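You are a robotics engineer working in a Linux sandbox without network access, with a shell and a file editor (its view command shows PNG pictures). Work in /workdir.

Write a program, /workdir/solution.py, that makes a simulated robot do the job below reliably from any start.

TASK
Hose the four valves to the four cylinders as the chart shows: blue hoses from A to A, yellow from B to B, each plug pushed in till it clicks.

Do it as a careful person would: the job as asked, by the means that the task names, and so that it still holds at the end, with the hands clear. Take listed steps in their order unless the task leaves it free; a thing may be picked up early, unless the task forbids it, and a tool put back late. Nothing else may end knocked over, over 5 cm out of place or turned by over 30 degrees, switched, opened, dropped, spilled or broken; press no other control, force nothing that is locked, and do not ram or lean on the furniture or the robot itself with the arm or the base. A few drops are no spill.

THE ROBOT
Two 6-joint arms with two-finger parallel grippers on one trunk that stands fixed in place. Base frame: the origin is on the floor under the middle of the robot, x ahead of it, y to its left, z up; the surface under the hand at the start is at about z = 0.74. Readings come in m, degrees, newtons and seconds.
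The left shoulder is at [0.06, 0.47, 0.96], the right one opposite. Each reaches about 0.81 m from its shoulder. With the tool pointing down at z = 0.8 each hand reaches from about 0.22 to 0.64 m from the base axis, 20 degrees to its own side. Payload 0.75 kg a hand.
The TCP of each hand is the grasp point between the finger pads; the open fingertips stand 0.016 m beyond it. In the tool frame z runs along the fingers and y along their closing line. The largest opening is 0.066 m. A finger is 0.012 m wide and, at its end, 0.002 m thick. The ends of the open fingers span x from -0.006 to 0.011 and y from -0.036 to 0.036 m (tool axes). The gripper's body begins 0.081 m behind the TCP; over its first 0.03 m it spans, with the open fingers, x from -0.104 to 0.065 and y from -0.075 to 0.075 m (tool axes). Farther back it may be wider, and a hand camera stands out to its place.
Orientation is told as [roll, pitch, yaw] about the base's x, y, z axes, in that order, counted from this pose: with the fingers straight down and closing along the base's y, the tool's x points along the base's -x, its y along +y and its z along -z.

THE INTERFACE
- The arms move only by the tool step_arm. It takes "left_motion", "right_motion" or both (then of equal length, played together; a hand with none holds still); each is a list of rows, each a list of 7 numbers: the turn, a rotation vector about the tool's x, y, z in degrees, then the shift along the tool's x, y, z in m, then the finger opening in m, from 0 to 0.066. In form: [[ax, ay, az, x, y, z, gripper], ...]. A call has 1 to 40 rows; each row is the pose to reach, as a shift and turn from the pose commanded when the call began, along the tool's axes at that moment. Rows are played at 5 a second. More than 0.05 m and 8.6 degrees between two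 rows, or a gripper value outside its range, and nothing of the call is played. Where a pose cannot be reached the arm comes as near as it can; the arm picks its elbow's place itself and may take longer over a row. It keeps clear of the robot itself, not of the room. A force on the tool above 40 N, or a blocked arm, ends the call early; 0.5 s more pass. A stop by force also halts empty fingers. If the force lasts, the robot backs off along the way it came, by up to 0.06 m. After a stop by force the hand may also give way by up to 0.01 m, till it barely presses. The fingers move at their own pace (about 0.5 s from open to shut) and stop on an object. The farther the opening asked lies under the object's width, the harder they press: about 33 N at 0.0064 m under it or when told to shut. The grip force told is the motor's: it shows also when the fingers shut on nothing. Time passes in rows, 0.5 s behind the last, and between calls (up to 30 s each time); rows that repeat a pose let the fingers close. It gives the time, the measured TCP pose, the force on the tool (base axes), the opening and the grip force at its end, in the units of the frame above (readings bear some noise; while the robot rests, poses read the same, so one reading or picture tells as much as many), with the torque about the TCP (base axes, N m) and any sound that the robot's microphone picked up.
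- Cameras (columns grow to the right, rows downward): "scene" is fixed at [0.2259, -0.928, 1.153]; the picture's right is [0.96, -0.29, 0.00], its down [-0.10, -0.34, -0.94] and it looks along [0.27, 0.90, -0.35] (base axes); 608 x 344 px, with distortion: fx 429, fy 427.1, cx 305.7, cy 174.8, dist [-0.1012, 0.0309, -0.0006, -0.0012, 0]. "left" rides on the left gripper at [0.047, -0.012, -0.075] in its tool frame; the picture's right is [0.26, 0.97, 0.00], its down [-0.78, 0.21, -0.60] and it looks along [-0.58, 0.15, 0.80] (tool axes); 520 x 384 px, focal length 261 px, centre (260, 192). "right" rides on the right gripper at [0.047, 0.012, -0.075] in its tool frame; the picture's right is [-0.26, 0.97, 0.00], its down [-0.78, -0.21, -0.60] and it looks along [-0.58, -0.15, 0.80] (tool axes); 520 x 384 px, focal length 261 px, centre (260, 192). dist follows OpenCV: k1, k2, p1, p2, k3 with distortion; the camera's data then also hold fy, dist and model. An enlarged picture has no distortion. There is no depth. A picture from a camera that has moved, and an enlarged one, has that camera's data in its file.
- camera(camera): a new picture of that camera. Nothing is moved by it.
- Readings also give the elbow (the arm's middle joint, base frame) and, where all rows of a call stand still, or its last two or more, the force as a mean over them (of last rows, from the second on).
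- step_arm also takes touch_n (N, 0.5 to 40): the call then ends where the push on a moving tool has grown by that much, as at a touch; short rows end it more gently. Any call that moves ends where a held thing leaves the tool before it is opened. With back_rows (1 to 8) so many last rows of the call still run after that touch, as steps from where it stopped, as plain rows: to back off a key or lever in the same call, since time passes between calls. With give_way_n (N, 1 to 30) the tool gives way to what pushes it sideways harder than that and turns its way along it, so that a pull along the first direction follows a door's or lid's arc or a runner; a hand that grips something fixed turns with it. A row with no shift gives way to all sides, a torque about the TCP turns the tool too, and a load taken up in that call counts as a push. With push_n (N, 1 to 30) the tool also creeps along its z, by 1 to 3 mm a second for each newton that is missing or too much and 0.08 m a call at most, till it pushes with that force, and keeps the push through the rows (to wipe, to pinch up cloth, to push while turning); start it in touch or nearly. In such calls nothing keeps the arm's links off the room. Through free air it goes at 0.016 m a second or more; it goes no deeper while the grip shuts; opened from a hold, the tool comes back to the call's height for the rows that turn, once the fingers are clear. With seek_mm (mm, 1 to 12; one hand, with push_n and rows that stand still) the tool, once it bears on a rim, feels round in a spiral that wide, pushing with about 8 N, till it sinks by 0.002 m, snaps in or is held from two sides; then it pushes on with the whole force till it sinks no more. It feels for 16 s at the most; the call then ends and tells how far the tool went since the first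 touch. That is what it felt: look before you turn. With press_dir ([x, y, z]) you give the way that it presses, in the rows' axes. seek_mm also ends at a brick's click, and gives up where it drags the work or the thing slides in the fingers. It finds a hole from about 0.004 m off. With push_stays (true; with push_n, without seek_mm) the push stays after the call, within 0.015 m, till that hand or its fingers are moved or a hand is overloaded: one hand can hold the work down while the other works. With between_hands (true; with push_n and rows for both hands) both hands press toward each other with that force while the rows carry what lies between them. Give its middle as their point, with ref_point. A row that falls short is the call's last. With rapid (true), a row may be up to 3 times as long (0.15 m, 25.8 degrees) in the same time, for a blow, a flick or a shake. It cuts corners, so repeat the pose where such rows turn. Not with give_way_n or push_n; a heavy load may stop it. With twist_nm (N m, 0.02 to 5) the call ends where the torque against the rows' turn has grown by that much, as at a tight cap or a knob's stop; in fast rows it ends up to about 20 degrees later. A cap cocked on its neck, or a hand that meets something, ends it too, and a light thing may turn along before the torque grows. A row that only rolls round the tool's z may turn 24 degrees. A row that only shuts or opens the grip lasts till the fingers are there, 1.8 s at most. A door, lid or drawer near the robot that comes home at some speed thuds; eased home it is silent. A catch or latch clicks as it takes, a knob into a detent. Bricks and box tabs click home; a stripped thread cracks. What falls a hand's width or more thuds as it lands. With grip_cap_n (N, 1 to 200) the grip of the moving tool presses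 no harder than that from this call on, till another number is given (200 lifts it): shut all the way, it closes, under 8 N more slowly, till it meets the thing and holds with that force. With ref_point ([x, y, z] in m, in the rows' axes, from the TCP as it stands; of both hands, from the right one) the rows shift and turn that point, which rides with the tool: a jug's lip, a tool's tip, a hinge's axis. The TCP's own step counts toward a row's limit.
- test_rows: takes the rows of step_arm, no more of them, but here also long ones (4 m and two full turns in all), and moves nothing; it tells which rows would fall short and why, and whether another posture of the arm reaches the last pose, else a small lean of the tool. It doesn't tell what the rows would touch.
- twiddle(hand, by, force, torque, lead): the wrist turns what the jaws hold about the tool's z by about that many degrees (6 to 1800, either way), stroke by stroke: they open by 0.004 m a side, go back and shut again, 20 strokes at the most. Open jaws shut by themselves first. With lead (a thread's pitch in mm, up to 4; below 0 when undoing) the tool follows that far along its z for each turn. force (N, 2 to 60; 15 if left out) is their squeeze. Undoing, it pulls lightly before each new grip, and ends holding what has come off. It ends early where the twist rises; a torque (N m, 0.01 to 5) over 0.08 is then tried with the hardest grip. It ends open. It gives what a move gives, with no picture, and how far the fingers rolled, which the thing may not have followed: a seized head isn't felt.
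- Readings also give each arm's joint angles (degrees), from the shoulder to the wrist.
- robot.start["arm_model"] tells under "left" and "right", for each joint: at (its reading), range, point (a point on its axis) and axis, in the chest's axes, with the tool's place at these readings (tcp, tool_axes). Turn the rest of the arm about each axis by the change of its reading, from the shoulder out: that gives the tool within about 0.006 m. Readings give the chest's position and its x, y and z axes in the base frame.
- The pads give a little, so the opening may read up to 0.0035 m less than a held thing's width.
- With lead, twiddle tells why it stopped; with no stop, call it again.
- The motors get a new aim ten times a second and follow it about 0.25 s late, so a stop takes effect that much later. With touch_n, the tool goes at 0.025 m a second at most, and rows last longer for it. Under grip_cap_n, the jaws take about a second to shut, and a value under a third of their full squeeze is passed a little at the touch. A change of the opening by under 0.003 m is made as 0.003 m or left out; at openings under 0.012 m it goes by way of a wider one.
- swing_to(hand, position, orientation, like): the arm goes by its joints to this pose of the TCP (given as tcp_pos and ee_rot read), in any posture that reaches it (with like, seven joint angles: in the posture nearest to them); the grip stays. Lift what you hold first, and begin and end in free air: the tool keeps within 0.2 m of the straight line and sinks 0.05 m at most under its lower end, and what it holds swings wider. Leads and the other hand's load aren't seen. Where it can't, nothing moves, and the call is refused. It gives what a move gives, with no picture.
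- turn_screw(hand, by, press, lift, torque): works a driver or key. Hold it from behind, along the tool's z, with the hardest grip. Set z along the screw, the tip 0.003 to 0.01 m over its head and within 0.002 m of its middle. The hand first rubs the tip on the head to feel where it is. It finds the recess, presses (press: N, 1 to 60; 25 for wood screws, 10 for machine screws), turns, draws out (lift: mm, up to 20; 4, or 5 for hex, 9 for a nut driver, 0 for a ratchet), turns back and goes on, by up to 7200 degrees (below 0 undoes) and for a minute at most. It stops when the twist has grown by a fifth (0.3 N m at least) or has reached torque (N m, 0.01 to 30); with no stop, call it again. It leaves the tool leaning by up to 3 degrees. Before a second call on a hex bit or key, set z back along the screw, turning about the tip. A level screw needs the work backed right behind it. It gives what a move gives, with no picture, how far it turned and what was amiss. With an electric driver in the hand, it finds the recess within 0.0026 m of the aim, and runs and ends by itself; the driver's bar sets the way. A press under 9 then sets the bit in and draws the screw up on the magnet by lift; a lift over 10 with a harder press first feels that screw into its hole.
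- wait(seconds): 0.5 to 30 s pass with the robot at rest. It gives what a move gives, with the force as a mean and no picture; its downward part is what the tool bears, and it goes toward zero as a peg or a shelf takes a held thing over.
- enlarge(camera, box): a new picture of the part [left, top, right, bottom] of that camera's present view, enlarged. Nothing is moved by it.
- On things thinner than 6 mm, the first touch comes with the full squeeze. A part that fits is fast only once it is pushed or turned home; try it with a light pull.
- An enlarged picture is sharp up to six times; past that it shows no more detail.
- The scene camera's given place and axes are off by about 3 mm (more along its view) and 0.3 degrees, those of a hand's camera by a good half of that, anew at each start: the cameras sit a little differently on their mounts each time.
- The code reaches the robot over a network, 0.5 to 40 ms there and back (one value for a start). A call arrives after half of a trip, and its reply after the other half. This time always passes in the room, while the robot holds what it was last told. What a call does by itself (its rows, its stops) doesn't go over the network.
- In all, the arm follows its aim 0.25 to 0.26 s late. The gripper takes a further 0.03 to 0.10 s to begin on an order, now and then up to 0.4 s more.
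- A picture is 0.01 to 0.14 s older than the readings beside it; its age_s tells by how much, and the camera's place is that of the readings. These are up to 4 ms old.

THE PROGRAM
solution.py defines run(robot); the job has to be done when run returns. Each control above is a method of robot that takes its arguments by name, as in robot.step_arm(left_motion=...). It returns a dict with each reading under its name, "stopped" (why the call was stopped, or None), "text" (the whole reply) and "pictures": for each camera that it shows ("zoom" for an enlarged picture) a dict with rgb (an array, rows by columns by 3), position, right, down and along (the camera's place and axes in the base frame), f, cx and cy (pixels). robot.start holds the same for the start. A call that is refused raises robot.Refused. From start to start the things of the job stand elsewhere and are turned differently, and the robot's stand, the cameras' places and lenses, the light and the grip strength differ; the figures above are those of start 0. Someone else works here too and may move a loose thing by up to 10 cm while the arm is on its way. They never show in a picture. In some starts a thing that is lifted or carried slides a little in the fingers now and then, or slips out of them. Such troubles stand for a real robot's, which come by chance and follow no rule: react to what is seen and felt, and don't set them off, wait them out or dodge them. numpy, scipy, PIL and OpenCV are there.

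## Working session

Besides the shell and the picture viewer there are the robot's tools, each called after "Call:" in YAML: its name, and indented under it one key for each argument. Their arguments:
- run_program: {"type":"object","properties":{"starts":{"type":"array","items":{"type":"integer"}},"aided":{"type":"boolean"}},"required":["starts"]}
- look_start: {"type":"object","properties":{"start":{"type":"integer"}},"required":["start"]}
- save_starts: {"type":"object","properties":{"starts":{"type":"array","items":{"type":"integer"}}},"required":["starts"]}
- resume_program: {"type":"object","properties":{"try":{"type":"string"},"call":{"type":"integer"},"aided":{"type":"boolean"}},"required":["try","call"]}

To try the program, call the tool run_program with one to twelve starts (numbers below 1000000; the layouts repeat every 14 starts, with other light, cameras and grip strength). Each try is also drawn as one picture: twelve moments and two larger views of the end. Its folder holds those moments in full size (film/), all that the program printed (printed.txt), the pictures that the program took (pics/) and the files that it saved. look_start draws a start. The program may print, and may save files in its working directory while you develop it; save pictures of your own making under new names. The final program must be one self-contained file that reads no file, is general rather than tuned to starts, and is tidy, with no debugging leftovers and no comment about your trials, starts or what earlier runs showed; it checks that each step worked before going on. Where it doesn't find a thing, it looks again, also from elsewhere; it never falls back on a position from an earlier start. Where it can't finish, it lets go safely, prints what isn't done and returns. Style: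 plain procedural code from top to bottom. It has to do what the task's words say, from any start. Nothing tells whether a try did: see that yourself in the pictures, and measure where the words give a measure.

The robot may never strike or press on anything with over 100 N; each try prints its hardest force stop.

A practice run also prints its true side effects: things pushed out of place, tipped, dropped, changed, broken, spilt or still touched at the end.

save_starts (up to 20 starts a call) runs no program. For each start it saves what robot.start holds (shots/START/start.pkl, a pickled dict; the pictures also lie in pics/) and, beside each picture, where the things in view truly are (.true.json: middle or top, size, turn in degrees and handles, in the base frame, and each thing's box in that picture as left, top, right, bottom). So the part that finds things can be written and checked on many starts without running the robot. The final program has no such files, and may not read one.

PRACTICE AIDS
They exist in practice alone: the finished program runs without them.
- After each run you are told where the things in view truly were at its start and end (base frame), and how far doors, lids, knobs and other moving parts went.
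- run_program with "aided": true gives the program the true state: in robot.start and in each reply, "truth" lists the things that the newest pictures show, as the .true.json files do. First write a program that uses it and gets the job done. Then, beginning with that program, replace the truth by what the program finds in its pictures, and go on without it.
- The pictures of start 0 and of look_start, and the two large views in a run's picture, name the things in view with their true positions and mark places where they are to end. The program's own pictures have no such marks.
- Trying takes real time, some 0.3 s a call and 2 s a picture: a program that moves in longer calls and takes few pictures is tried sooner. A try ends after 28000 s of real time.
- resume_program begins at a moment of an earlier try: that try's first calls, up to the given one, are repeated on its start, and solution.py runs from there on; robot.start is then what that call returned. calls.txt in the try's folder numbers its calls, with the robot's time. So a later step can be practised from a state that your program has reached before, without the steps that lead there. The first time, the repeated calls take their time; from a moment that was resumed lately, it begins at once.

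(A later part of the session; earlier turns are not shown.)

```bash
cd /workdir && cat src/b_plate.py src/c_plug.py
```

```text
# ---------------------------------------------------------------- the plate

# The plate's frame starts on the table under the middle of its near edge. Its parts are in mm.
VALVE_Y, CYLINDER_Y = (72, 24, -24, -72), (120, 40, -40, -120)
VALVE_X, CYLINDER_X = {"A": 92.5, "B": 46.5}, {"A": 166.5, "B": 244.6}
VALVE_TOP, CYLINDER_TOP = 53.0, 54.3
PLATE_LENGTH, PLATE_HALF_WIDTH = 296.4, 162.0
PLATE_MIDDLE = np.array([130, 0, 40]) * MM
SHADES = dict(table=(115, 118, 118), plate=(105, 103, 100), metal=(150, 148, 145), barrel=(150, 148, 145),
              blue=(40, 90, 145), black=(25, 25, 25), white=(200, 198, 190), orange=(215, 175, 135),
              collar=(185, 185, 183), hole=(70, 70, 70), steel=(95, 92, 88))


def plate_parts():
    """Boxes (x0, x1, y0, y1, z0, z1, shade) and upright rounds (x, y, radius, z0, z1, shade)."""
    boxes = [(0, PLATE_LENGTH, -PLATE_HALF_WIDTH, PLATE_HALF_WIDTH, 0, 6, "plate"),
             (31.4, 107, -97.2, 97.2, 6, 14.8, "metal")]
    rounds, ports = [], []
    for y in VALVE_Y:
        boxes += [(33.5, 105, y - 13.7, y + 13.7, 14.8, 35.7, "blue"),
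                  (5.6, 33.5, y - 13.7, y + 13.7, 10.8, 35.7, "black"),
                  (8.3, 28.7, y - 13.3, y + 13.3, 35.7, 35.8, "white")]
        ports += [(x, y, VALVE_TOP) for x in VALVE_X.values()]
    for y in CYLINDER_Y:
        boxes += [(x - 11.8, x + 11.8, y - 14.7, y + 14.7, 6, 35.4, "metal") for x in CYLINDER_X.values()]
        boxes += [(x - 8.2, x + 8.2, y + 18.8, y + 35.2, 6, 6.1, "white") for x in (166.6, 281.1)]
        boxes += [(178.3, 232.8, y - 11.8, y + 11.8, 11, 29.4, "barrel"),
                  (199.5, 221.8, y - 28.2, y + 28.2, 35.3, 35.8, "orange")]
        ports += [(x, y, CYLINDER_TOP) for x in CYLINDER_X.values()]
    for x, y, top in ports:
        rounds += [(x, y, 7.7, 35.5, top - 2.5, "steel"), (x, y, 8.1, top - 2.5, top, "collar"),
                   (x, y, 3.4, top, top + 0.05, "hole")]
    for s in (-1, 1):
        boxes += [(x - 9.2, x + 9.2, s * 116.1 - 9.2, s * 116.1 + 9.2, 6, 6.1, "white") for x in VALVE_X.values()]
        rounds += [(x, s * 147.8, 5.1, 6, 9.4, "black") for x in (13.6, 109.5)]
    return boxes, rounds


def plate_model():
    """The parts as arrays, with points and tangents along their upper edges."""
    boxes, rounds = plate_parts()
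    edges = []
    for x0, x1, y0, y1, _, z, shade in boxes:
        corners = np.array([[x0, y0, z], [x1, y0, z], [x1, y1, z], [x0, y1, z]], float)
        for a, b in zip(corners, np.roll(corners, -1, axis=0)):
            count = max(3, int(np.linalg.norm(b - a) / (12 if shade == "plate" else 4)))
            if shade != "barrel":
                edges += [(point, unit(b - a)) for point in np.linspace(a, b, count + 2)[1:-1]]
    for x, y, radius, _, z, shade in rounds:
        if shade != "steel":
            edges += [([x, y, z] + radius * level(a), level(a + 90)) for a in range(0, 360, 30)]
    names = [part[-1] for part in boxes + rounds] + ["table"]
    return SimpleNamespace(boxes=np.array([b[:6] for b in boxes]) * MM, rounds=np.array([r[:5] for r in rounds]) * MM,
                           names=np.array(names), shades=np.array([SHADES[name] for name in names], float),
                           points=np.array([e[0] for e in edges]) * MM, tangents=np.array([e[1] for e in edges]))


PLATE = plate_model()


def cast(origin, directions):
    """For each ray in the plate's frame: how far it gets, which part it meets, and whether on its top."""
    d = np.where(np.abs(directions) < 1e-9, 1e-9, directions)
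    a, b = ((PLATE.boxes[:, k::2] - origin)[None] / d[:, None] for k in (0, 1))
    low = np.minimum(a, b)
    enter = low.max(2)
    on_box = np.where((enter <= np.maximum(a, b).min(2)) & (enter > 0), enter, np.inf)
    box_top = low[:, :, 2] >= enter
    offset = origin[:2] - PLATE.rounds[:, :2]
    square, cross = (d[:, :2] ** 2).sum(1)[:, None], d[:, :2] @ offset.T
    gap = cross ** 2 - square * ((offset ** 2).sum(1) - PLATE.rounds[:, 2] ** 2)
    root = np.sqrt(np.maximum(gap, 0))
    a, b = ((PLATE.rounds[:, k] - origin[2]) / d[:, 2:] for k in (3, 4))
    enter = np.maximum((-cross - root) / square, np.minimum(a, b))
    leave = np.minimum((-cross + root) / square, np.maximum(a, b))
    on_round = np.where((gap > 0) & (enter <= leave) & (enter > 0), enter, np.inf)
    distance = np.c_[on_box, on_round, np.full(len(d), 1e3)]
    top = np.c_[box_top, np.minimum(a, b) >= enter, np.ones(len(d), bool)]
    ray, part = np.arange(len(d)), distance.argmin(1)
    return distance[ray, part], part, top[ray, part]


def visible_edges(picture, camera):
    """Edge points that should show, with their normals in the picture and the contrast to expect."""
    shown = np.flatnonzero(inside(picture, project(picture, PLATE.points, camera), 4))
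    shown = shown[cast(camera[0], PLATE.points[shown] - camera[0])[0] > 0.995]
    points = PLATE.points[shown]
    pixels = project(picture, points, camera)
    normals = unit(project(picture, points + 1e-4 * PLATE.tangents[shown], camera) - pixels)[:, ::-1] * [1, -1]
    contrast, grey = 0, True
    for side in (1, -1):
        _, part, top = cast(camera[0], rays(picture, pixels + 1.2 * side * normals, camera))
        contrast = contrast + side * np.log(PLATE.shades[part] * np.where(top, 1, 0.65)[:, None] + 15)
        grey = grey & np.isin(PLATE.names[part], ["metal", "barrel", "plate", "table"])
    strong = (np.linalg.norm(contrast, axis=1) > 0.5) & ~grey
    return points[strong], normals[strong], contrast[strong]


def find_edges(image, pixels, normals, contrast, search):
    """How far along each normal the expected edge lies, and how clear it is."""
    steps = np.arange(-search - 2, search + 2.01, 0.5)
    strip = sample(image, pixels[:, None] + steps[None, :, None] * normals[:, None])
    steps, size, rows = steps[2:-2], np.linalg.norm(contrast, axis=1), np.arange(len(pixels))
    change = np.log(strip[:, 4:] + 15) - np.log(strip[:, :-4] + 15)
    score = np.einsum("ijk,ik->ij", change, contrast / size[:, None])
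    score -= 0.5 * np.sqrt(np.maximum((change ** 2).sum(2) - score ** 2, 0))
    peaks = (score >= np.roll(score, 1, 1)) & (score >= np.roll(score, -1, 1))
    best = (np.minimum(score, 0.45 * size[:, None]) * (1 - 0.5 * (steps / search) ** 2) * peaks).argmax(1)
    clear = np.clip((score[rows, best] / size - 0.08) / 0.2, 0, 1)
    slope = np.einsum("ijk,ik->ij", strip[:, 4:] - strip[:, :-4], contrast)
    best = np.where(np.abs(np.arange(len(steps)) - best[:, None]) <= 2, slope, -np.inf).argmax(1)
    best = np.clip(best, 1, len(steps) - 2)
    return steps[best] + 0.5 * peak_offset(*(slope[rows, best + k] for k in (-1, 0, 1))), clear


def track_plate(picture, camera, searches=(10, 7, 5, 3, 2, 2)):
    """Refines a camera's pose in the plate's frame; also gives how many edge points fit, and their share."""
    def nudged(x):
        R = rot(np.degrees(x[3:]))
        return pivot + R @ (camera[0] - pivot) + x[:3], R @ camera[1]

    image, total = smooth(picture.rgb, 0.7), np.zeros(6)
    for search in searches:
        points, normals, contrast = visible_edges(picture, camera)
        if len(points) < 60:
            return camera, 0, 0
        pixels, pivot = project(picture, points, camera), points.mean(0)
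        offsets, clear = find_edges(image, pixels, normals, contrast, search)
        goals = pixels + normals * offsets[:, None]
        stiffness = np.diag(np.repeat([search / 0.01, search / 0.08], 3) ** 2)
        for spread in (0.6, 0.6, 0.3, 0.3):
            pixels = project(picture, points, camera)
            miss = ((goals - pixels) * normals).sum(1)
            J = np.stack([((project(picture, points, nudged(x)) - pixels) * normals).sum(1) / 1e-4
                          for x in 1e-4 * np.eye(6)], 1)
            weights = clear / (1 + (miss / (search * spread)) ** 2) ** 2
            x = np.linalg.solve(J.T @ (J * weights[:, None]) + stiffness, J.T @ (weights * miss) - stiffness @ total)
            total += x
            camera = nudged(x)
    fitting = (clear * (np.abs(miss) < 1)).sum()
    return camera, fitting, fitting / len(points)


def spot_plate(picture):
    """A rough pose of the plate, from the blue valves and the orange tags."""
    cell = 0.004
    xs, ys = np.arange(0.1, 0.9, cell), np.arange(-0.45, 0.45, cell)
    pixels = project(picture, np.stack(np.meshgrid(xs, ys, [TABLE + 0.035], indexing="ij"), -1)[:, :, 0])
    seen = inside(picture, pixels)
    flat = sample(smooth(np.log(picture.rgb + 15.0), 0.8), pixels)
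    hue = flat[..., 2] - flat[..., 0]
    hue -= np.median(hue[seen]) if seen.any() else 0
    maps = dict(blue=np.clip((hue - 0.3) / 0.2, 0, 1), orange=np.clip((-hue - 0.12) / 0.1, 0, 1) * (hue > -0.7))
    grid = np.stack(np.meshgrid(*[np.arange(-48, 49) * cell] * 2, indexing="ij"), -1)
    best = (-np.inf,)
    for yaw in range(-30, 31, 2):
        x, y = np.moveaxis(grid @ rot_z(yaw)[:2, :2] + PLATE_MIDDLE[:2], -1, 0)
        score = 0
        for name, found in maps.items():
            mask = smooth(sum((x > b[0]) & (x < b[1]) & (y > b[2]) & (y < b[3])
                              for b in PLATE.boxes[PLATE.names[:len(PLATE.boxes)] == name]), 1)
            score = score + cv2.filter2D(np.float32(found * seen), -1, mask - 0.8 * smooth(mask, 4),
                                         borderType=cv2.BORDER_CONSTANT)
        i, j = np.unravel_index(score.argmax(), score.shape)
        if score[i, j] > best[0]:
            best = score[i, j], np.array([xs[i], ys[j], TABLE]) - PLATE_MIDDLE[0] * level(yaw), rot_z(yaw)
    return best[1:]


def on_plate(x, y, z):
    return job.plate[0] + job.plate[1] @ np.array([x, y, z]) * MM


def note_plate(hand, picture, rough=False):
    """Measures the plate in a hand's picture and keeps that for the calibration; False if it doesn't show."""
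    guesses = [job.plate] if job.plate else []
    if rough:
        origin, axes = spot_plate(picture)
        pitch = VALVE_Y[0] - VALVE_Y[1]
        guesses += [(origin + axes @ [x * MM, y * MM, 0], axes)
                    for x, y in ((0, 0), (10, 0), (-10, 0), (0, 10), (0, -10), (0, pitch), (0, -pitch))]
    place, look = picture.camera
    camera, fitting, share = max((track_plate(picture, (axes.T @ (place - origin), axes.T @ look))
                                  for origin, axes in guesses), key=lambda result: result[1])
    if share < 0.6: dbg('  plate', hand, int(fitting), round(share, 2))  #DEV
    if fitting < 200 or share < 0.42:
        return False
    job.views.append((hand, picture.q, camera))
    return True


def calibrate():
    """Fits both arms' errors and the plate's pose to all views of the plate; gives the misses in mm."""
    spread = np.r_[500, 500, 1, 0.1, 0.1, 30, np.tile(np.repeat([3, 3, 2, 0.3, 1.5, 0.2], 3), 2)]
    noise = np.repeat([0.3, 0.06], 3)

    def unpack(x):
        return (x[:3] * MM + [0.3, 0, TABLE], rot(x[3:6])), dict(zip(HANDS, x[6:].reshape(2, -1)))

    def misses(x):
        (origin, axes), errors = unpack(x)
        rows = []
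        for hand, q, (seen_place, seen_look) in job.views:
            place, look = camera_pose(hand, q, errors[hand])
            R = look @ seen_look.T
            shift = place + R @ (PLATE_MIDDLE - seen_place) - origin - axes @ PLATE_MIDDLE
            rows.append(np.r_[shift / MM, np.degrees(cv2.Rodrigues(axes.T @ R)[0][:, 0])])
        return np.array(rows)

    x, weights = np.zeros(len(spread)), np.ones((len(job.views), 1))
    for _ in range(3):
        x = least_squares(lambda x: np.r_[(weights * misses(x) / noise).ravel(), x / spread], x, method="lm",
                          x_scale=np.minimum(spread, 3), ftol=1e-4).x
        weights = 1 / np.sqrt(1 + (misses(x) / noise / 3) ** 2).max(1, keepdims=True)
    job.plate, errors = unpack(x)
    for hand in HANDS:
        job.arm[hand].errors = errors[hand]
    if len(job.views) >= 14: dbg('  calibrated', np.round(x[:6], 2), np.round(np.linalg.norm(misses(x)[:, :3], axis=1), 1))  #DEV
    return np.linalg.norm(misses(x)[:, :3], axis=1)


# ---------------------------------------------------------------- plugs in pictures

# A plug is given by the middle of its coloured sleeve and its axis, which points to the steel stem.
SLEEVE_RADIUS, SLEEVE_HALF, STEM_END = np.array([6.4, 11, 22]) * MM
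HOLE_RADIUS = 3.5 * MM
SLEEVE_SIDE, COLOUR_EDGE, STEEL = range(3)
# Flanks as (from, to, radius there, radius there, points, kind); in mm along the axis.
FLANKS = ((-9, 9, 6.4, 6.4, 10, SLEEVE_SIDE), (14, 20, 3, 3, 5, STEEL), (-13.5, -18, 4.03, 3.19, 4, STEEL))


def tint(rgb, colour):
    r, g, b = np.moveaxis(rgb, -1, 0)
    return b - r if colour == "blue" else np.minimum(r, 1.25 * g) - b


def colour_map(picture, colour):
    """For each pixel, from 0 to 1, how surely it has a hose's colour."""
    rgb = smooth(picture.rgb, 0.7)
    return np.clip((tint(rgb, colour) / (rgb.max(2) + 20) - 0.3) / 0.2, 0, 1)


def in_fingers(points, width):
    """Which points, in the tool frame, lie inside the fingers."""
    x, y, back = points[..., 0], np.abs(points[..., 1]) - width / 2, 16.5 * MM - points[..., 2]
    return (back > 0) & (y > -0.5 * MM) & (y < 3 * MM + 0.43 * back) & (np.abs(x - 2.5 * MM) < 5.5 * MM + 0.25 * back)


def outline(eye, centre, axis):
    """Points, tangents, outward directions and kinds along a plug's outline as seen from the eye."""
    height = (eye - centre) @ axis
    distance = np.linalg.norm(eye - centre - axis * height)
    front = unit(eye - centre - axis * height)
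    across = np.cross(axis, front)
    rows = []
    for start, end, first, last, count, kind in FLANKS:
        for station, radius in zip(np.linspace(start, end, count) * MM, np.linspace(first, last, count) * MM):
            k = min(radius / distance, 1)
            rows += [(centre + station * axis + radius * (side * np.sqrt(1 - k * k) * across + k * front),
                      axis, side * across, kind) for side in (-1, 1)]
    rim, ends, middle = np.linspace(-66, 66, 12), np.r_[-75:-45:10, 55:85:10], np.linspace(-40, 40, 6)
    arcs = [(10.7, 6.43, rim, 1, COLOUR_EDGE)] if height < SLEEVE_HALF else [(11, 6.1, 180 + ends, 1, COLOUR_EDGE)]
    if height > -SLEEVE_HALF:
        arcs += [(-11, 6.1, rim, -1, COLOUR_EDGE)]
    else:
        arcs += [(-11, 6.1, 180 + ends, -1, COLOUR_EDGE), (-11, 4.5, middle, -1, COLOUR_EDGE)]
    arcs += [(-19, 3, middle * 0.6, 1, COLOUR_EDGE) if height > -19 * MM else (-19, 2, middle, 1, COLOUR_EDGE),
             (22, 2.2, middle + 180 * (height > STEM_END), 1, STEEL)]
    for station, radius, angles, facing, kind in arcs:
        rows += [(centre + station * MM * axis + radius * MM * (np.sin(a) * across + np.cos(a) * front),
                  np.cos(a) * across - np.sin(a) * front, facing * axis, kind) for a in np.radians(angles)]
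    return [np.array(column) for column in zip(*rows)]


def plug_edges(picture, layers, centre, axis, search, holder):
    """Outline points of a plug with the edges that the picture shows near them."""
    eye = picture.camera[0]
    points, tangents, outwards, kinds = outline(eye, centre, axis)
    per_metre = picture.f / np.linalg.norm(centre - eye)
    trust = np.array([0.3, 0.4, 0.25 if search < 1.1 * MM else 0.01])
    search = max(2, search * per_metre)
    pixels = project(picture, points)
    normals = unit(project(picture, points + 1e-5 * tangents) - pixels)[:, ::-1] * [1, -1]
    normals *= np.sign(((project(picture, points + 1e-5 * outwards) - pixels) * normals).sum(1))[:, None]
    steps = np.arange(-search - 1.5, search + 1.6, 0.5)
    strip = sample(layers, pixels[:, None] + steps[None, :, None] * normals[:, None])
    drop, steps, rows = strip[:, :-4] - strip[:, 4:], steps[2:-2], np.arange(len(points))
    steel = (kinds == STEEL)[:, None]
    slope = np.where(steel, np.abs(drop[..., 1]), drop[..., 0])
    score = np.where(steel, slope / (strip[..., 1].max(1, keepdims=True) + 20), drop[..., 2])
    best = (score * (1 - 0.5 * (steps / search) ** 2)).argmax(1)
    weights = np.clip((score[rows, best] - 0.03) / 0.1, 0, 1) * trust[kinds]
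    best = np.where(np.abs(np.arange(len(steps)) - best[:, None]) <= 2, slope, -np.inf).argmax(1)
    best = np.clip(best, 1, len(steps) - 2)
    offsets = steps[best] + 0.5 * peak_offset(*(slope[rows, best + k] for k in (-1, 0, 1)))
    shown = inside(picture, pixels, 2)
    if holder:
        p, R = holder
        sight = points[:, None] + unit(eye - points)[:, None] * np.linspace(0, 0.02, 11)[:, None]
        shown &= ~in_fingers((sight - p) @ R, 2 * SLEEVE_RADIUS).any(1)
    return SimpleNamespace(picture=picture, points=points[shown], normals=normals[shown], kinds=kinds[shown],
                           goals=(pixels + normals * offsets[:, None])[shown], weights=weights[shown],
                           search=search, noise=max(0.5, 0.1 * MM * per_metre), per_metre=per_metre)


def fit_plug(pictures, colour, centre, axis, prior, holder=None, searches=(2, 1.4, 1, 0.7, 0.5)):
    """Fits a plug to its outline in pictures. prior(centre, axis) gives further misses, in spreads.

    Also gives the share of the outline that fits."""
    def moved(x):
        R = rot(x[3:5] @ hinges)
        return centre + x[:3] * MM, R @ axis, R

    def misses(x):
        c, a, R = moved(x)
        girth = 0.12 * MM * x[5]  # the sleeve has facets, so its width changes as it rolls
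        return np.concatenate([(((project(e.picture, c + (e.points - centre) @ R.T) - e.goals) * e.normals).sum(1)
                                + girth * e.per_metre * (e.kinds == SLEEVE_SIDE)) / e.noise for e in edges]
                              + [prior(c, a), x[5:]])

    blurred = [smooth(picture.rgb, 0.8) for picture in pictures]
    layers = [np.dstack([tint(rgb, colour), rgb.mean(2), tint(rgb, colour) / (rgb.max(2) + 20)]) for rgb in blurred]
    for search in searches:
        edges = [plug_edges(picture, layer, centre, axis, search * MM, holder)
                 for picture, layer in zip(pictures, layers)]
        clear = np.concatenate([e.weights for e in edges])
        width = np.concatenate([np.full(len(e.points), e.search / e.noise) for e in edges])
        hinges, x = np.linalg.svd(axis[None])[2][1:], np.zeros(6)
        for spread in (0.7, 0.7, 0.4, 0.4):
            miss = misses(x)
            J = np.stack([(misses(x + d) - miss) / 1e-3 for d in 1e-3 * np.eye(6)], 1)
            weights = np.ones(len(miss))
            weights[:len(clear)] = clear / (1 + (miss[:len(clear)] / (width * spread)) ** 2) ** 2
            x -= np.linalg.solve(J.T @ (J * weights[:, None]) + 1e-4 * np.eye(6), J.T @ (weights * miss))
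        centre, axis, _ = moved(x)
    fitting = (np.abs(miss[:len(clear)]) < 2.5) & (clear > 0.03)
    job.edges = edges  #DEV
    return centre, axis, fitting.sum() / max(len(fitting), 20)


def fit_hole(picture, port):
    """Where the hole of a port lies near its expected place, and the share of its rim that shows.

    The hole's floor is shiny, so it may look darker or brighter than the collar."""
    image = np.log(smooth(picture.rgb, 1).mean(2) + 15)
    radial = np.array([level(a) for a in range(0, 360, 10)])
    per_mm = picture.f * MM / np.linalg.norm(port - picture.camera[0])
    rim, collar = (project(picture, port + radius * radial) for radius in (HOLE_RADIUS, 1.5 * HOLE_RADIUS))
    normals = unit(np.roll(rim, 1, 0) - np.roll(rim, -1, 0))[:, ::-1] * [1, -1]

    def contrast(pixels):
        return np.abs(sample(image, pixels + 0.2 * per_mm * normals) - sample(image, pixels - 0.2 * per_mm * normals))

    shifts = np.array(list(itertools.product(np.arange(-2.4, 2.5, 0.15), repeat=2)))[:, None] * per_mm
    on_rim, on_collar = (np.tanh(contrast(ring + shifts) / 0.06).mean(1) for ring in (rim, collar))
    shift = shifts[(on_rim - 0.5 * on_collar).argmax(), 0]
    steps = np.linspace(-0.5, 0.5, 41) * per_mm
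    strength = contrast(rim + shift + steps[:, None, None] * normals)
    peaks = np.maximum(strength - 0.7 * strength.max(0), 1e-9)
    offsets, A = steps @ peaks / peaks.sum(0), np.c_[normals, np.ones(len(rim))]
    clear = np.clip(strength.max(0) / 0.03 - 0.7, 0, 1) * inside(picture, rim + shift, 3)
    found = least_squares(lambda x: np.r_[clear * (A @ x - offsets), 0.1 * x], np.zeros(3), loss="cauchy",
                          f_scale=0.1 * per_mm)
    sight = unit(rays(picture, (project(picture, port) + shift + found.x[:2])[None])[0])
    share = np.mean((clear > 0.5) & (np.abs(found.fun[:-3]) < 0.16 * per_mm))
    return picture.camera[0] + sight * ((port - picture.camera[0]) @ sight), share


def silhouette(picture, centre, axis, start, end, radius):
    across = unit(np.cross(axis, centre - picture.camera[0]))
    a = np.arange(16)[:, None] * np.pi / 8
    ring = radius * (np.cos(a) * across + np.sin(a) * np.cross(axis, across))
    ends = np.r_[centre + start * axis + ring, centre + end * axis + ring]
    return cv2.convexHull(project(picture, ends).astype(np.float32))[:, 0]


def spot_plug(picture, colour, centre, axis, radius, turns=(0,), scales=(1,)):
    """The best match of a plug's silhouette within a radius of where it is expected: score, centre, axis."""
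    eye, look = picture.camera
    depth = (centre - eye) @ look[:, 2]
    shrink = min(1, depth / picture.f / MM)
    found = cv2.resize(colour_map(picture, colour), None, fx=shrink, fy=shrink, interpolation=cv2.INTER_AREA)
    expected = project(picture, centre)
    pixels = (np.dstack(np.meshgrid(*map(np.arange, found.shape[::-1]))) + 0.5) / shrink
    off = np.linalg.norm(pixels - expected, axis=2) * depth / (radius * picture.f)
    best = (-np.inf, centre, axis)
    for scale, angle in itertools.product(scales, turns):
        c, a, half = eye + (centre - eye) * scale, rot(unit(centre - eye) * angle) @ axis, int(45 / min(scale, 1))
        masks = []
        for part in np.array([(-11, 11, 6.5), (-13.5, 13.5, 9), (-20, 20, 3), (-28, -22, 2)]) * MM:
            masks.append(np.zeros((2 * half + 1,) * 2, np.uint8))
            corners = (silhouette(picture, c, a, *part) - expected) * shrink + half
            cv2.fillConvexPoly(masks[-1], np.int32(corners * 16), 255, cv2.LINE_AA, 4)
        sleeve, halo, steel, hose = np.float32(masks)
        parts = sleeve, np.maximum(halo - sleeve, 0), np.maximum(steel - sleeve, 0), hose
        template = sum(weight * part / max(part.sum(), 255) for weight, part in zip((1, -0.7, -0.3, 0.15), parts))
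        score = cv2.filter2D(found, -1, template, borderType=cv2.BORDER_CONSTANT)
        score = np.where(off < 1, score - 0.1 * off ** 2, -9)
        at = np.unravel_index(score.argmax(), score.shape)
        if score[at] > best[0]:
            best = score[at], eye + rays(picture, pixels[at][None])[0] * depth * scale, a
    return best


def lying(centre, axis):
    """The prior for a plug that lies on the table."""
    return np.array([(centre[2] - on_plate(0, 0, 0)[2] - SLEEVE_RADIUS) / (0.7 * MM), axis[2] / 0.03])


def tail_lead(picture, found, centre, axis):
    """How much more the hose's colour runs on behind a plug than in front of it."""
    along, across = np.meshgrid(np.arange(22, 42) * MM, np.arange(-2, 3) * MM)
    sideways = unit(np.cross(axis, centre - picture.camera[0]))
    behind, ahead = (sample(found, project(picture, centre + way * along[..., None] * axis
                                           + across[..., None] * sideways)).max(0).mean() for way in (-1, 1))
    return behind - ahead


def plugs_on_table(picture, colour):
    """The plugs that lie on the table, each with how much hose lies where the fingers would come down."""
    xs, ys = np.arange(0.1, 0.95, MM), np.arange(-0.7, 0.7, MM)
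    ground = np.stack(np.meshgrid(xs, ys, [on_plate(0, 0, 0)[2] + SLEEVE_RADIUS], indexing="ij"), -1)[:, :, 0]
    pixels, local = project(picture, ground), (ground - job.plate[0]) @ job.plate[1] / MM
    free = (np.abs(local[..., 1]) > PLATE_HALF_WIDTH - 25) | (local[..., 0] < 0) | (local[..., 0] > PLATE_LENGTH)
    found = colour_map(picture, colour)
    thick = cv2.blur(sample(found, pixels) * inside(picture, pixels) * free, (9, 9))
    _, _, stats, middles = cv2.connectedComponentsWithStats(np.uint8(thick > 0.85))
    plugs = []
    for j, i in np.rint(middles[1:][stats[1:, 4] >= 15]).astype(int):
        score, centre, axis = spot_plug(picture, colour, ground[i, j], level(0), 0.008, range(0, 180, 15))
        sight = centre - picture.camera[0]
        centre, axis, _ = fit_plug([picture], colour, centre, unit(axis - sight * axis[2] / sight[2]), lying)
        lead = tail_lead(picture, found, centre, axis)
        centre, axis, share = fit_plug([picture], colour, centre, axis if lead > 0 else -axis, lying)
        dbg('  plug', np.round(centre, 3), round(azimuth_of(axis)), round(score, 2), round(share, 2), round(lead, 2))  #DEV
        if score > 0.5 and share > 0.5 and abs(lead) > 0.15:
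            along, across = np.meshgrid(np.arange(-22, 9) * MM, np.r_[-22:-9, 10:23] * MM)
            beside = centre + along[..., None] * axis + across[..., None] * np.cross(UP, axis)
            clutter = sample(found, project(picture, beside)).mean() + 0.2 * max(0, 0.7 - abs(lead))
            plugs.append(SimpleNamespace(centre=centre, axis=axis, clutter=clutter))
    return plugs
```

```bash
cd /workdir && cat src/e_steps.py tail.py dev_tail.py t.py; cat st.py ld.py
```

```text
# ---------------------------------------------------------------- getting ready

# Outer points of the gripper in the tool frame: fingertips, bar, camera and the bracket opposite it.
HULL = np.array([(x, s * y, z) for s in (-1, 1) for x, y, z in (
    (2, 36, 16), (30, 75, -81), (-30, 75, -81), (66, 25, -72), (-104, 21, -98), (-104, 21, -140))]) * MM


def off_platform(hand, command, margin=0.0):
    """Whether a command keeps the gripper clear of the platform that the robot's arms stand on."""
    hull = np.vstack([p + HULL @ R.T for p, R in (read_pose(hand, command), true_pose(hand, command))])
    return np.all((hull[:, 0] > 0.184 + margin) | (hull[:, 2] > 0.855))


def parked(hand):
    p = np.array([0.33, 0.28 * SIDE[hand], 1.04])
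    return posture(hand, p, slanted(-UP, level(heading(hand, p)), 15))


def viewpoints(hand, target, count):
    """Postures, as unlike each other as can be, from which the hand's camera sees the target."""
    found = []
    for swing, slant, roll, distance in itertools.product((0, -30, 30), (15, 0, 30, -15), (0, -40, 40, -80, 80),
                                                          (0.33, 0.28)):
        R = slanted(-UP, level(heading(hand, target) + swing), slant) @ rot_z(roll)
        p = aimed(hand, R, target, distance)
        q, hull = posture(hand, p, R), p + HULL @ R.T
        if ease(q) > 5 and hull[:, 2].min() > TABLE + 0.13 and hull[:, 0].max() < target[0] + 0.12:
            found.append(q)
    chosen = found[:1]
    while len(chosen) < min(count, len(found)):
        chosen.append(max(found, key=lambda q: min(np.linalg.norm((q - c) * [2, 2, 2, 2, 2, 0.7]) for c in chosen)))
    return chosen


def find_plate():
    """Finds the plate and calibrates both arms on it."""
    for hand in HANDS:
        swing(hand, parked(hand))
    for hand in HANDS:
        for x, y in ((0.43, 0), (0.4, 0.12), (0.4, -0.12), (0.52, 0), (0.33, 0)):
            target = on_plate(*PLATE_MIDDLE / MM) if job.plate else np.array([x, y, TABLE + 0.04])
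            views = viewpoints(hand, target, 1)
            if views:
                travel({hand: views})
                if note_plate(hand, shoot(hand), rough=True):
                    calibrate()
                    break
        else:
            return False
        left_over = viewpoints(hand, on_plate(*PLATE_MIDDLE / MM), 7)[1:]
        while left_over:
            left_over.sort(key=lambda q: np.abs(q - joints(hand)).max())
            travel({hand: [left_over.pop(0)]})
            picture = shoot(hand)
            if note_plate(hand, picture) or note_plate(hand, picture, rough=True):
                calibrate()
        travel({hand: [parked(hand)]})
    return all(sum(view[0] == hand for view in job.views) >= 4 for hand in HANDS)


# ---------------------------------------------------------------- planning

SLANTS = (48, 56)
FINGERTIP = np.array([7, 0, 16]) * MM
AJAR = 0.024
COLOURS = {"A": "blue", "B": "yellow"}
PORTS = [(kind, k, letter) for kind in ("valve", "cylinder") for k in range(4) for letter in "AB"]


def port_place(port):
    kind, k, letter = port
    if kind == "valve":
        return on_plate(VALVE_X[letter], VALVE_Y[k], VALVE_TOP)
    return on_plate(CYLINDER_X[letter], CYLINDER_Y[k], CYLINDER_TOP)


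def held_at(slant, deeper=0.0):
    """A plug's middle and axis in the tool frame when it is held at this slant."""
    across, _, axis = rot_y(slant).T
    return FINGERTIP - 4 * MM * axis + (deeper + 6 * MM - 9 * MM * across[0]) * across, axis


def upright(held, tip, azimuth):
    """The tool pose that holds a plug upright with the stem's end at `tip`."""
    centre, axis = held
    R = slanted(-UP, level(azimuth), 90) @ slanted(axis, UP, 90).T
    return tip - R @ (centre + STEM_END * axis), R


def gripper_balls(hand):
    """Middles, in the tool frame, and radii of balls that cover the camera, the bar and the half-open fingers."""
    balls = [(52, -14 * SIDE[hand], -86, 21)] + [(0, y, -105, 32) for y in (-50, 0, 50)]
    balls += [(2.5, s * (AJAR / 2 / MM + 1.5 + 0.22 * back), 16 - back, 5.5 + 0.22 * back)
              for s in (-1, 1) for back in (15, 30, 45, 60)]
    return np.array(balls)[:, :3] * MM, np.array(balls)[:, 3] * MM


def approaches(hand, port, held):
    """Azimuths from which a hand can plug a port, the cost of each, and what a plug in each other port adds."""
    place, others = port_place(port), np.array([port_place(other) for other in PORTS])
    (middles, radii), elsewhere, found = gripper_balls(hand), np.array([other != port for other in PORTS]), []
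    for azimuth in np.arange(-100, 1, 5) * SIDE[hand]:
        p, R = upright(held, place - 0.011 * UP, azimuth)
        room = min(ease(posture(hand, p + height * UP, R)) for height in (0, 0.06))
        if room < 0 or not off_platform(hand, pressing(hand, posture(hand, p, R), place, -30)):
            continue
        offsets = (p + middles @ R.T)[:, None] - others

        def crowding(height, radius):
            gaps = np.hypot(np.linalg.norm(offsets[..., :2], axis=2), np.maximum(offsets[..., 2] - height, 0))
            return np.maximum(6 - ((gaps - radii[:, None]).min(0) - radius) / MM, 0) ** 2

        sight = np.linspace(place, p + R @ job.arm[hand].mount[0], 12)[3:, None, :2] - others[:, :2]
        hiding = np.maximum(14 - np.linalg.norm(sight, axis=2).min(0) / MM, 0) ** 2
        added = (crowding(0.024, SLEEVE_RADIUS) + 0.05 * crowding(0.06, 0.004) + hiding) * elsewhere
        strain = 0.3 * max(12 - room, 0) ** 2 + 0.001 * (azimuth - heading(hand, place)) ** 2
        found.append((azimuth, strain + crowding(-0.008, 0.008).clip(0, 400) @ elsewhere, added))
    return [np.array(column) for column in zip(*found)]


def best_approach(options, taken):
    """The cost and azimuth of the best approach while these ports have plugs in them."""
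    if not options:
        return 1e6, None
    azimuths, costs, added = options
    costs = costs + added @ [port in taken for port in PORTS]
    return costs.min(), azimuths[costs.argmin()]


def plan(links):
    """Orders the hoses so that the hands meet no earlier plug; gives (hand, port, slant) twice for each.

    The B hoses come last, as they sag onto the A ports between their ends."""
    options = {(hand, port, slant): approaches(hand, port, held_at(slant))
               for hand in HANDS for link in links for port in link for slant in SLANTS}

    def end(hand, port, taken):
        cost, slant = min((best_approach(options[hand, port, slant], taken)[0] + 4 * (slant - SLANTS[0]), slant)
                          for slant in SLANTS)
        return cost, (hand, port, slant)

    @functools.cache
    def rest(left):
        if not left:
            return 0, []
        taken, choices = set(job.seated).union(*(link for link in links if link not in left)), []
        for link in [link for link in left if link[0][2] == "A"] or left:
            later_cost, later = rest(tuple(other for other in left if other != link))
            for hand, ports in itertools.product(HANDS, (link, link[::-1])):
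                first, second = end(hand, ports[0], taken), end(OTHER[hand], ports[1], taken | {ports[0]})
                choices.append((first[0] + second[0] + later_cost, [(first[1], second[1])] + later))
        return min(choices, key=lambda choice: choice[0])

    dbg('plan cost', round(rest(tuple(links))[0]))  #DEV
    return rest(tuple(links))[1]
LINKS=[(('valve',v,l),('cylinder',c,l)) for v,c in enumerate((1,0,3,2)) for l in 'AB']
def run(robot):
    begin(Spy(robot)); job.scene={k:v for k,v in robot.start['pictures']['scene'].items() if k!='rgb'}
    try:
        find_plate(); job.todo=plan(LINKS); dbg('plan',job.todo)
        for k in range(8):
            save('state_%d.pkl'%job.robot.n); dbg('HOSE',k,job.todo[0])
            ok=connect(job.todo.pop(0))
            if k in (3,7) or not ok: peek(on_plate(140,0,90),0.14)
            if not ok: break
    finally:
        dump(); print('seated',len(job.seated),SETBACKS[:10],len(SETBACKS))


import pickle, time, os
np.set_printoptions(precision=4, suppress=True, linewidth=160)
LOG=[]; NOTES=[]; SETBACKS=[]
class Spy:
    def __init__(s,r,n=0): s.r=r; s.n=n; s.start=r.start; s.Refused=r.Refused
    def __getattr__(s,name):
        def f(**k):
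            s.n+=1
            return getattr(s.r,name)(**k)
        return f
def dbg(*a):
    with open('dev.log','a') as f: print(getattr(job.robot,'n',0),job.reply['time_s'],*a,file=f)
def describe(hand):
    if job.arm[hand].plug is None: return 'slant 0',np.zeros(3)
    centre, axis = job.arm[hand].plug
    slant = np.degrees(np.arctan2(axis[0], axis[2]))
    return 'slant %.0f'%slant, ((centre - held_at(slant)[0]) @ rot_y(slant) / MM).round(1)
def save(name):
    pickle.dump({k: v for k, v in vars(job).items() if k not in ('robot', 'reply', 'edges')}, open(name, 'wb'))
def restore(robot,name,n):
    vars(job).update(pickle.load(open(name,'rb'))); job.robot=Spy(robot,n); job.reply=robot.start
def log(kind,hand,picture,colour,c,a):
    P=SimpleNamespace(**{k:v for k,v in vars(picture).items() if k!='rgb'}); P.sum=int(picture.rgb.sum())
    LOG.append(dict(kind=kind,hand=hand,picture=P,colour=colour,c=c,a=a,pose=pose(hand),t=job.reply['time_s'],plate=job.plate,plug=job.arm[hand].plug,opening=opening(hand)))
def peek(P,half):
    pic=job.scene; d=np.asarray(P)-pic['position']; z=d@pic['along']; u=np.array([pic['cx']+pic['f']*(d@pic['right'])/z,pic['cy']+pic['f']*(d@pic['down'])/z]); s=half*pic['f']/z
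    try: job.robot.enlarge(camera='scene',box=[int(b) for b in (max(0,u[0]-s*1.77),max(0,u[1]-s),min(608,u[0]+s*1.77),min(344,u[1]+s))])
    except Exception as e: print('peek',e)
    P=SimpleNamespace(n=job.robot.n); LOG.append(dict(kind='peek',picture=P,t=job.reply['time_s']))
def peek_all(): peek(on_plate(130,0,130),0.22)
def note(kind,*a):
    r=job.reply
    NOTES.append((kind,r['time_s'],a,{h:(joints(h),r[h+'_force'],r[h+'_moment'],r[h+'_opening'],r[h+'_finger_force']) for h in HANDS},r.get('heard'),job.robot.n))
def dump(): pickle.dump(NOTES,open('notes.pkl','wb')); pickle.dump(LOG,open('log.pkl','wb'))
def extra():
    x=[l for l in job.reply['text'].split('\n') if not l.startswith(('time_s','left_','right_','chest','left joints allow','right joints allow','stops so far','heard: snap'))]
    if x: dbg('TEXT',x)

def arm_balls(hand, q):
    """Middles and radii of balls that cover a gripper, its wrist and its forearm."""
    balls = np.array([(2, 0, 0, 20), (2, 0, -45, 38), (52, -14 * SIDE[hand], -86, 24), (-82, 0, -119, 34),
                      (-45, 0, -115, 28), (0, 0, -150, 40)] + [(0, y, -105, 34) for y in (-50, 0, 50)]) * MM
    p, R = true_pose(hand, q)
    elbow = shoulder(hand) + rot_z(-SIDE[hand] * q[0]) @ rot_y(q[1]) @ UPPER_ARM
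    return (np.r_[p + balls[:, :3] @ R.T, np.linspace(p - HAND_LENGTH * R[:, 2], elbow, 7)],
            np.r_[balls[:, 3], np.full(7, 0.042)])


def arms_gap(postures):
    (a, a_radii), (b, b_radii) = (arm_balls(hand, postures[hand]) for hand in HANDS)
    return (np.linalg.norm(a[:, None] - b, axis=2) - a_radii[:, None] - b_radii).min()


def check_gap(paths,first):
    n=max(len(p) for p in paths.values()); g=1
    for k in range(first,min(first+40,n),2):
        g=min(g,arms_gap({h:(paths[h][min(k,len(paths[h])-1)] if h in paths else job.arm[h].command) for h in HANDS}))
    if g<0.035: dbg('GAP',round(g*1000))
def setback(s):
    dbg('SETBACK',s); t=str(s); SETBACKS.append((round(job.reply['time_s']),t[t.find(':')+1:][:28]))
    if len(SETBACKS)<12: peek_all()
from ld import *
from multiprocessing import Pool
def fh(picture, colour, centre, axis, radius, first):
    scales = (0.75, 0.87, 1, 1.15, 1.3) if first else (0.93, 1, 1.07)
    score, start, lean = spot_plug(picture, colour, centre, axis, radius, range(-45,46,15) if first else (-8,0,8), scales)
    hinge = unit(np.cross(lean, start - picture.camera[0]))
    def fit(tilt):
        a0=rot(tilt*hinge)@lean
        return fit_plug([picture], colour, start, a0, lambda c, a: np.r_[(c - start) / (radius / 3 + 0.002), np.degrees(a - a0) / 8])
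    c,a,share=max((fit(t) for t in (0,-12,12)),key=lambda f:f[2]-0.002*angle_between(f[1],axis))
    return c,a,score,share
def work(d):
    L=list(load(d).values()); out=[]; state=None
    for i,e in enumerate(L):
        if e['kind']!='upright': state=None; continue
        P=pic(e); first=state is None
        c,a,score,share=fh(P,e['colour'],e['c'],-UP if first else state,0.06 if first else 0.012,first); state=a
        A=rot_z(azimuth_of(e['pose'][1][:,2]))
        nxt=L[i+1] if i+1<len(L) else None
        if first: f0=(np.degrees(a@A)[:2],score,share); seq=[]
        seq.append(np.degrees(a@A)[0])
        if nxt is None or nxt['kind']!='upright':
            h=np.degrees(nxt['a']@A)[:2] if nxt and nxt['kind']=='held' and nxt['hand']==e['hand'] else np.array([np.nan]*2)
            out.append((d[-2:],P.n,f0,np.degrees(a@A)[:2],round(share,2),np.degrees(e['a']@A)[:2],h,np.round(seq)))
    return out
if __name__=='__main__':
    R=sum(Pool(4).map(work,['runs/021_start%d'%s for s in (47,52,48,49,42,53)]),[])
    for r in R:
        if np.isnan(r[6][0]) or abs(r[6][0]-r[3][0])>4 or np.abs(r[3]).max()>8: print(r[0],r[1],'first',r[2][0].round(),'%.2f %.2f'%r[2][1:],'last',r[3].round(),r[4],'old',r[5].round(),'held',r[6].round(),r[7])
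    ok=[r for r in R if not np.isnan(r[6][0])]
    print(len(ok),'new err',np.std([r[6][0]-r[3][0] for r in ok]),np.mean([r[6][0]-r[3][0] for r in ok]),'old',np.std([r[6][0]-r[5][0] for r in ok]),'held',np.std([r[6][0] for r in ok]))
import sys,glob,re
# one line per plug: port, hand, grip depth, tries, pushes (force:depth), seat height
for d in sorted(sum((glob.glob(f'runs/{a}*') for a in sys.argv[1:]),[])):
    print(d[5:]); cur=None
    for l in open(d+'/dev.log'):
        w=l.split(); k=w[2] if len(w)>2 else ''
        A=[list(map(float,x.replace(',',' ').split())) for x in re.findall(r'\[([-\d\s.,e]+)\]',l)]
        if k=='plug_in':
            if cur: print(cur)
            m=re.search(r"plug_in (\w)\w+ \('(\w)\w+', (\d), '(\w)'\) ([\d.e+-]+) (\S+) \('slant (\d+)",l); cur=f" {w[0]:>4} {m[1]} {m[2]}{m[3]}{m[4]} az{m[6]:>4} s{m[7]} d{A[0][0]:+.1f} "
        elif k=='hole' and float(w[3])<0.7: cur+=f'H{w[3]} '
        elif k=='try': cur+=f't({A[2][0]:.1f},{A[2][2]:.1f}) '
        elif k=='push': cur+=f"{w[3]}:{A[0][2]:.1f}{'*' if 'snap' in l else ''} "
        elif k=='SEAT': cur+=f'=> {A[0][2]:.1f} | '
    if cur: print(cur)
from sim import *
import json,glob,sys,os
def rundir(r): return r if os.path.isdir(r) else 'runs/'+r
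def picfiles(run):
    d=rundir(run); calls=[int(l.split()[0]) for l in open(d+'/calls.txt') if l.split()[-1] in ('camera','enlarge')]
    files=[f for f in sorted(glob.glob(d+'/pics/*.png'),key=lambda f:int(os.path.basename(f).split('_')[0])) if not os.path.basename(f).startswith('000')]
    return dict(zip(calls[::-1],files[::-1]))
def load(run):
    d=rundir(run); st=sorted(glob.glob(d+'/state_*.pkl'),key=lambda f:int(f.split('_')[-1][:-4]))
    if st: vars(job).update(pickle.load(open(st[0],'rb')))
    F=picfiles(run); L={}
    for e in pickle.load(open(d+'/log.pkl','rb')):
        e['file']=F[e['picture'].n]; L[e['picture'].n]=e
    return L
def pic(e):
    e['picture'].rgb=np.array(Image.open(e['file']).convert('RGB')); return e['picture']
def annotate(e):
    P=pic(e); im=np.uint8(255*(P.rgb/255.)**0.75).copy()
    if e.get('c') is not None:
        for u in project(P,outline(P.camera[0],e['c'],e['a'])[0]): cv2.circle(im,np.int32(u),1,(255,0,0),-1)
    if e.get('port') is not None:
        for a in range(0,360,30): cv2.circle(im,np.int32(project(P,e['port']+HOLE_RADIUS*level(a))),1,(0,255,0),-1)
    cv2.putText(im,f"{P.n} {e['kind']} {e['t']:.0f}",(4,16),0,0.55,(255,0,255),2)
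    return im
if __name__=='__main__':
    # python3 ld.py cols scale run:n,n,n run:kind ...
    ims=[]
    for a in sys.argv[3:]:
        run,ns=a.split(':'); L=load(run)
        for n in ns.split(','):
            for e in ([L[int(n)]] if n.isdigit() else [e for e in L.values() if e['kind']==n]):
                im=annotate(e); cv2.putText(im,run[-7:],(4,36),0,0.5,(255,0,255),1)
                ims.append(cv2.resize(im,None,fx=float(sys.argv[2]),fy=float(sys.argv[2]),interpolation=cv2.INTER_AREA))
    sheet(ims,int(sys.argv[1]))
```

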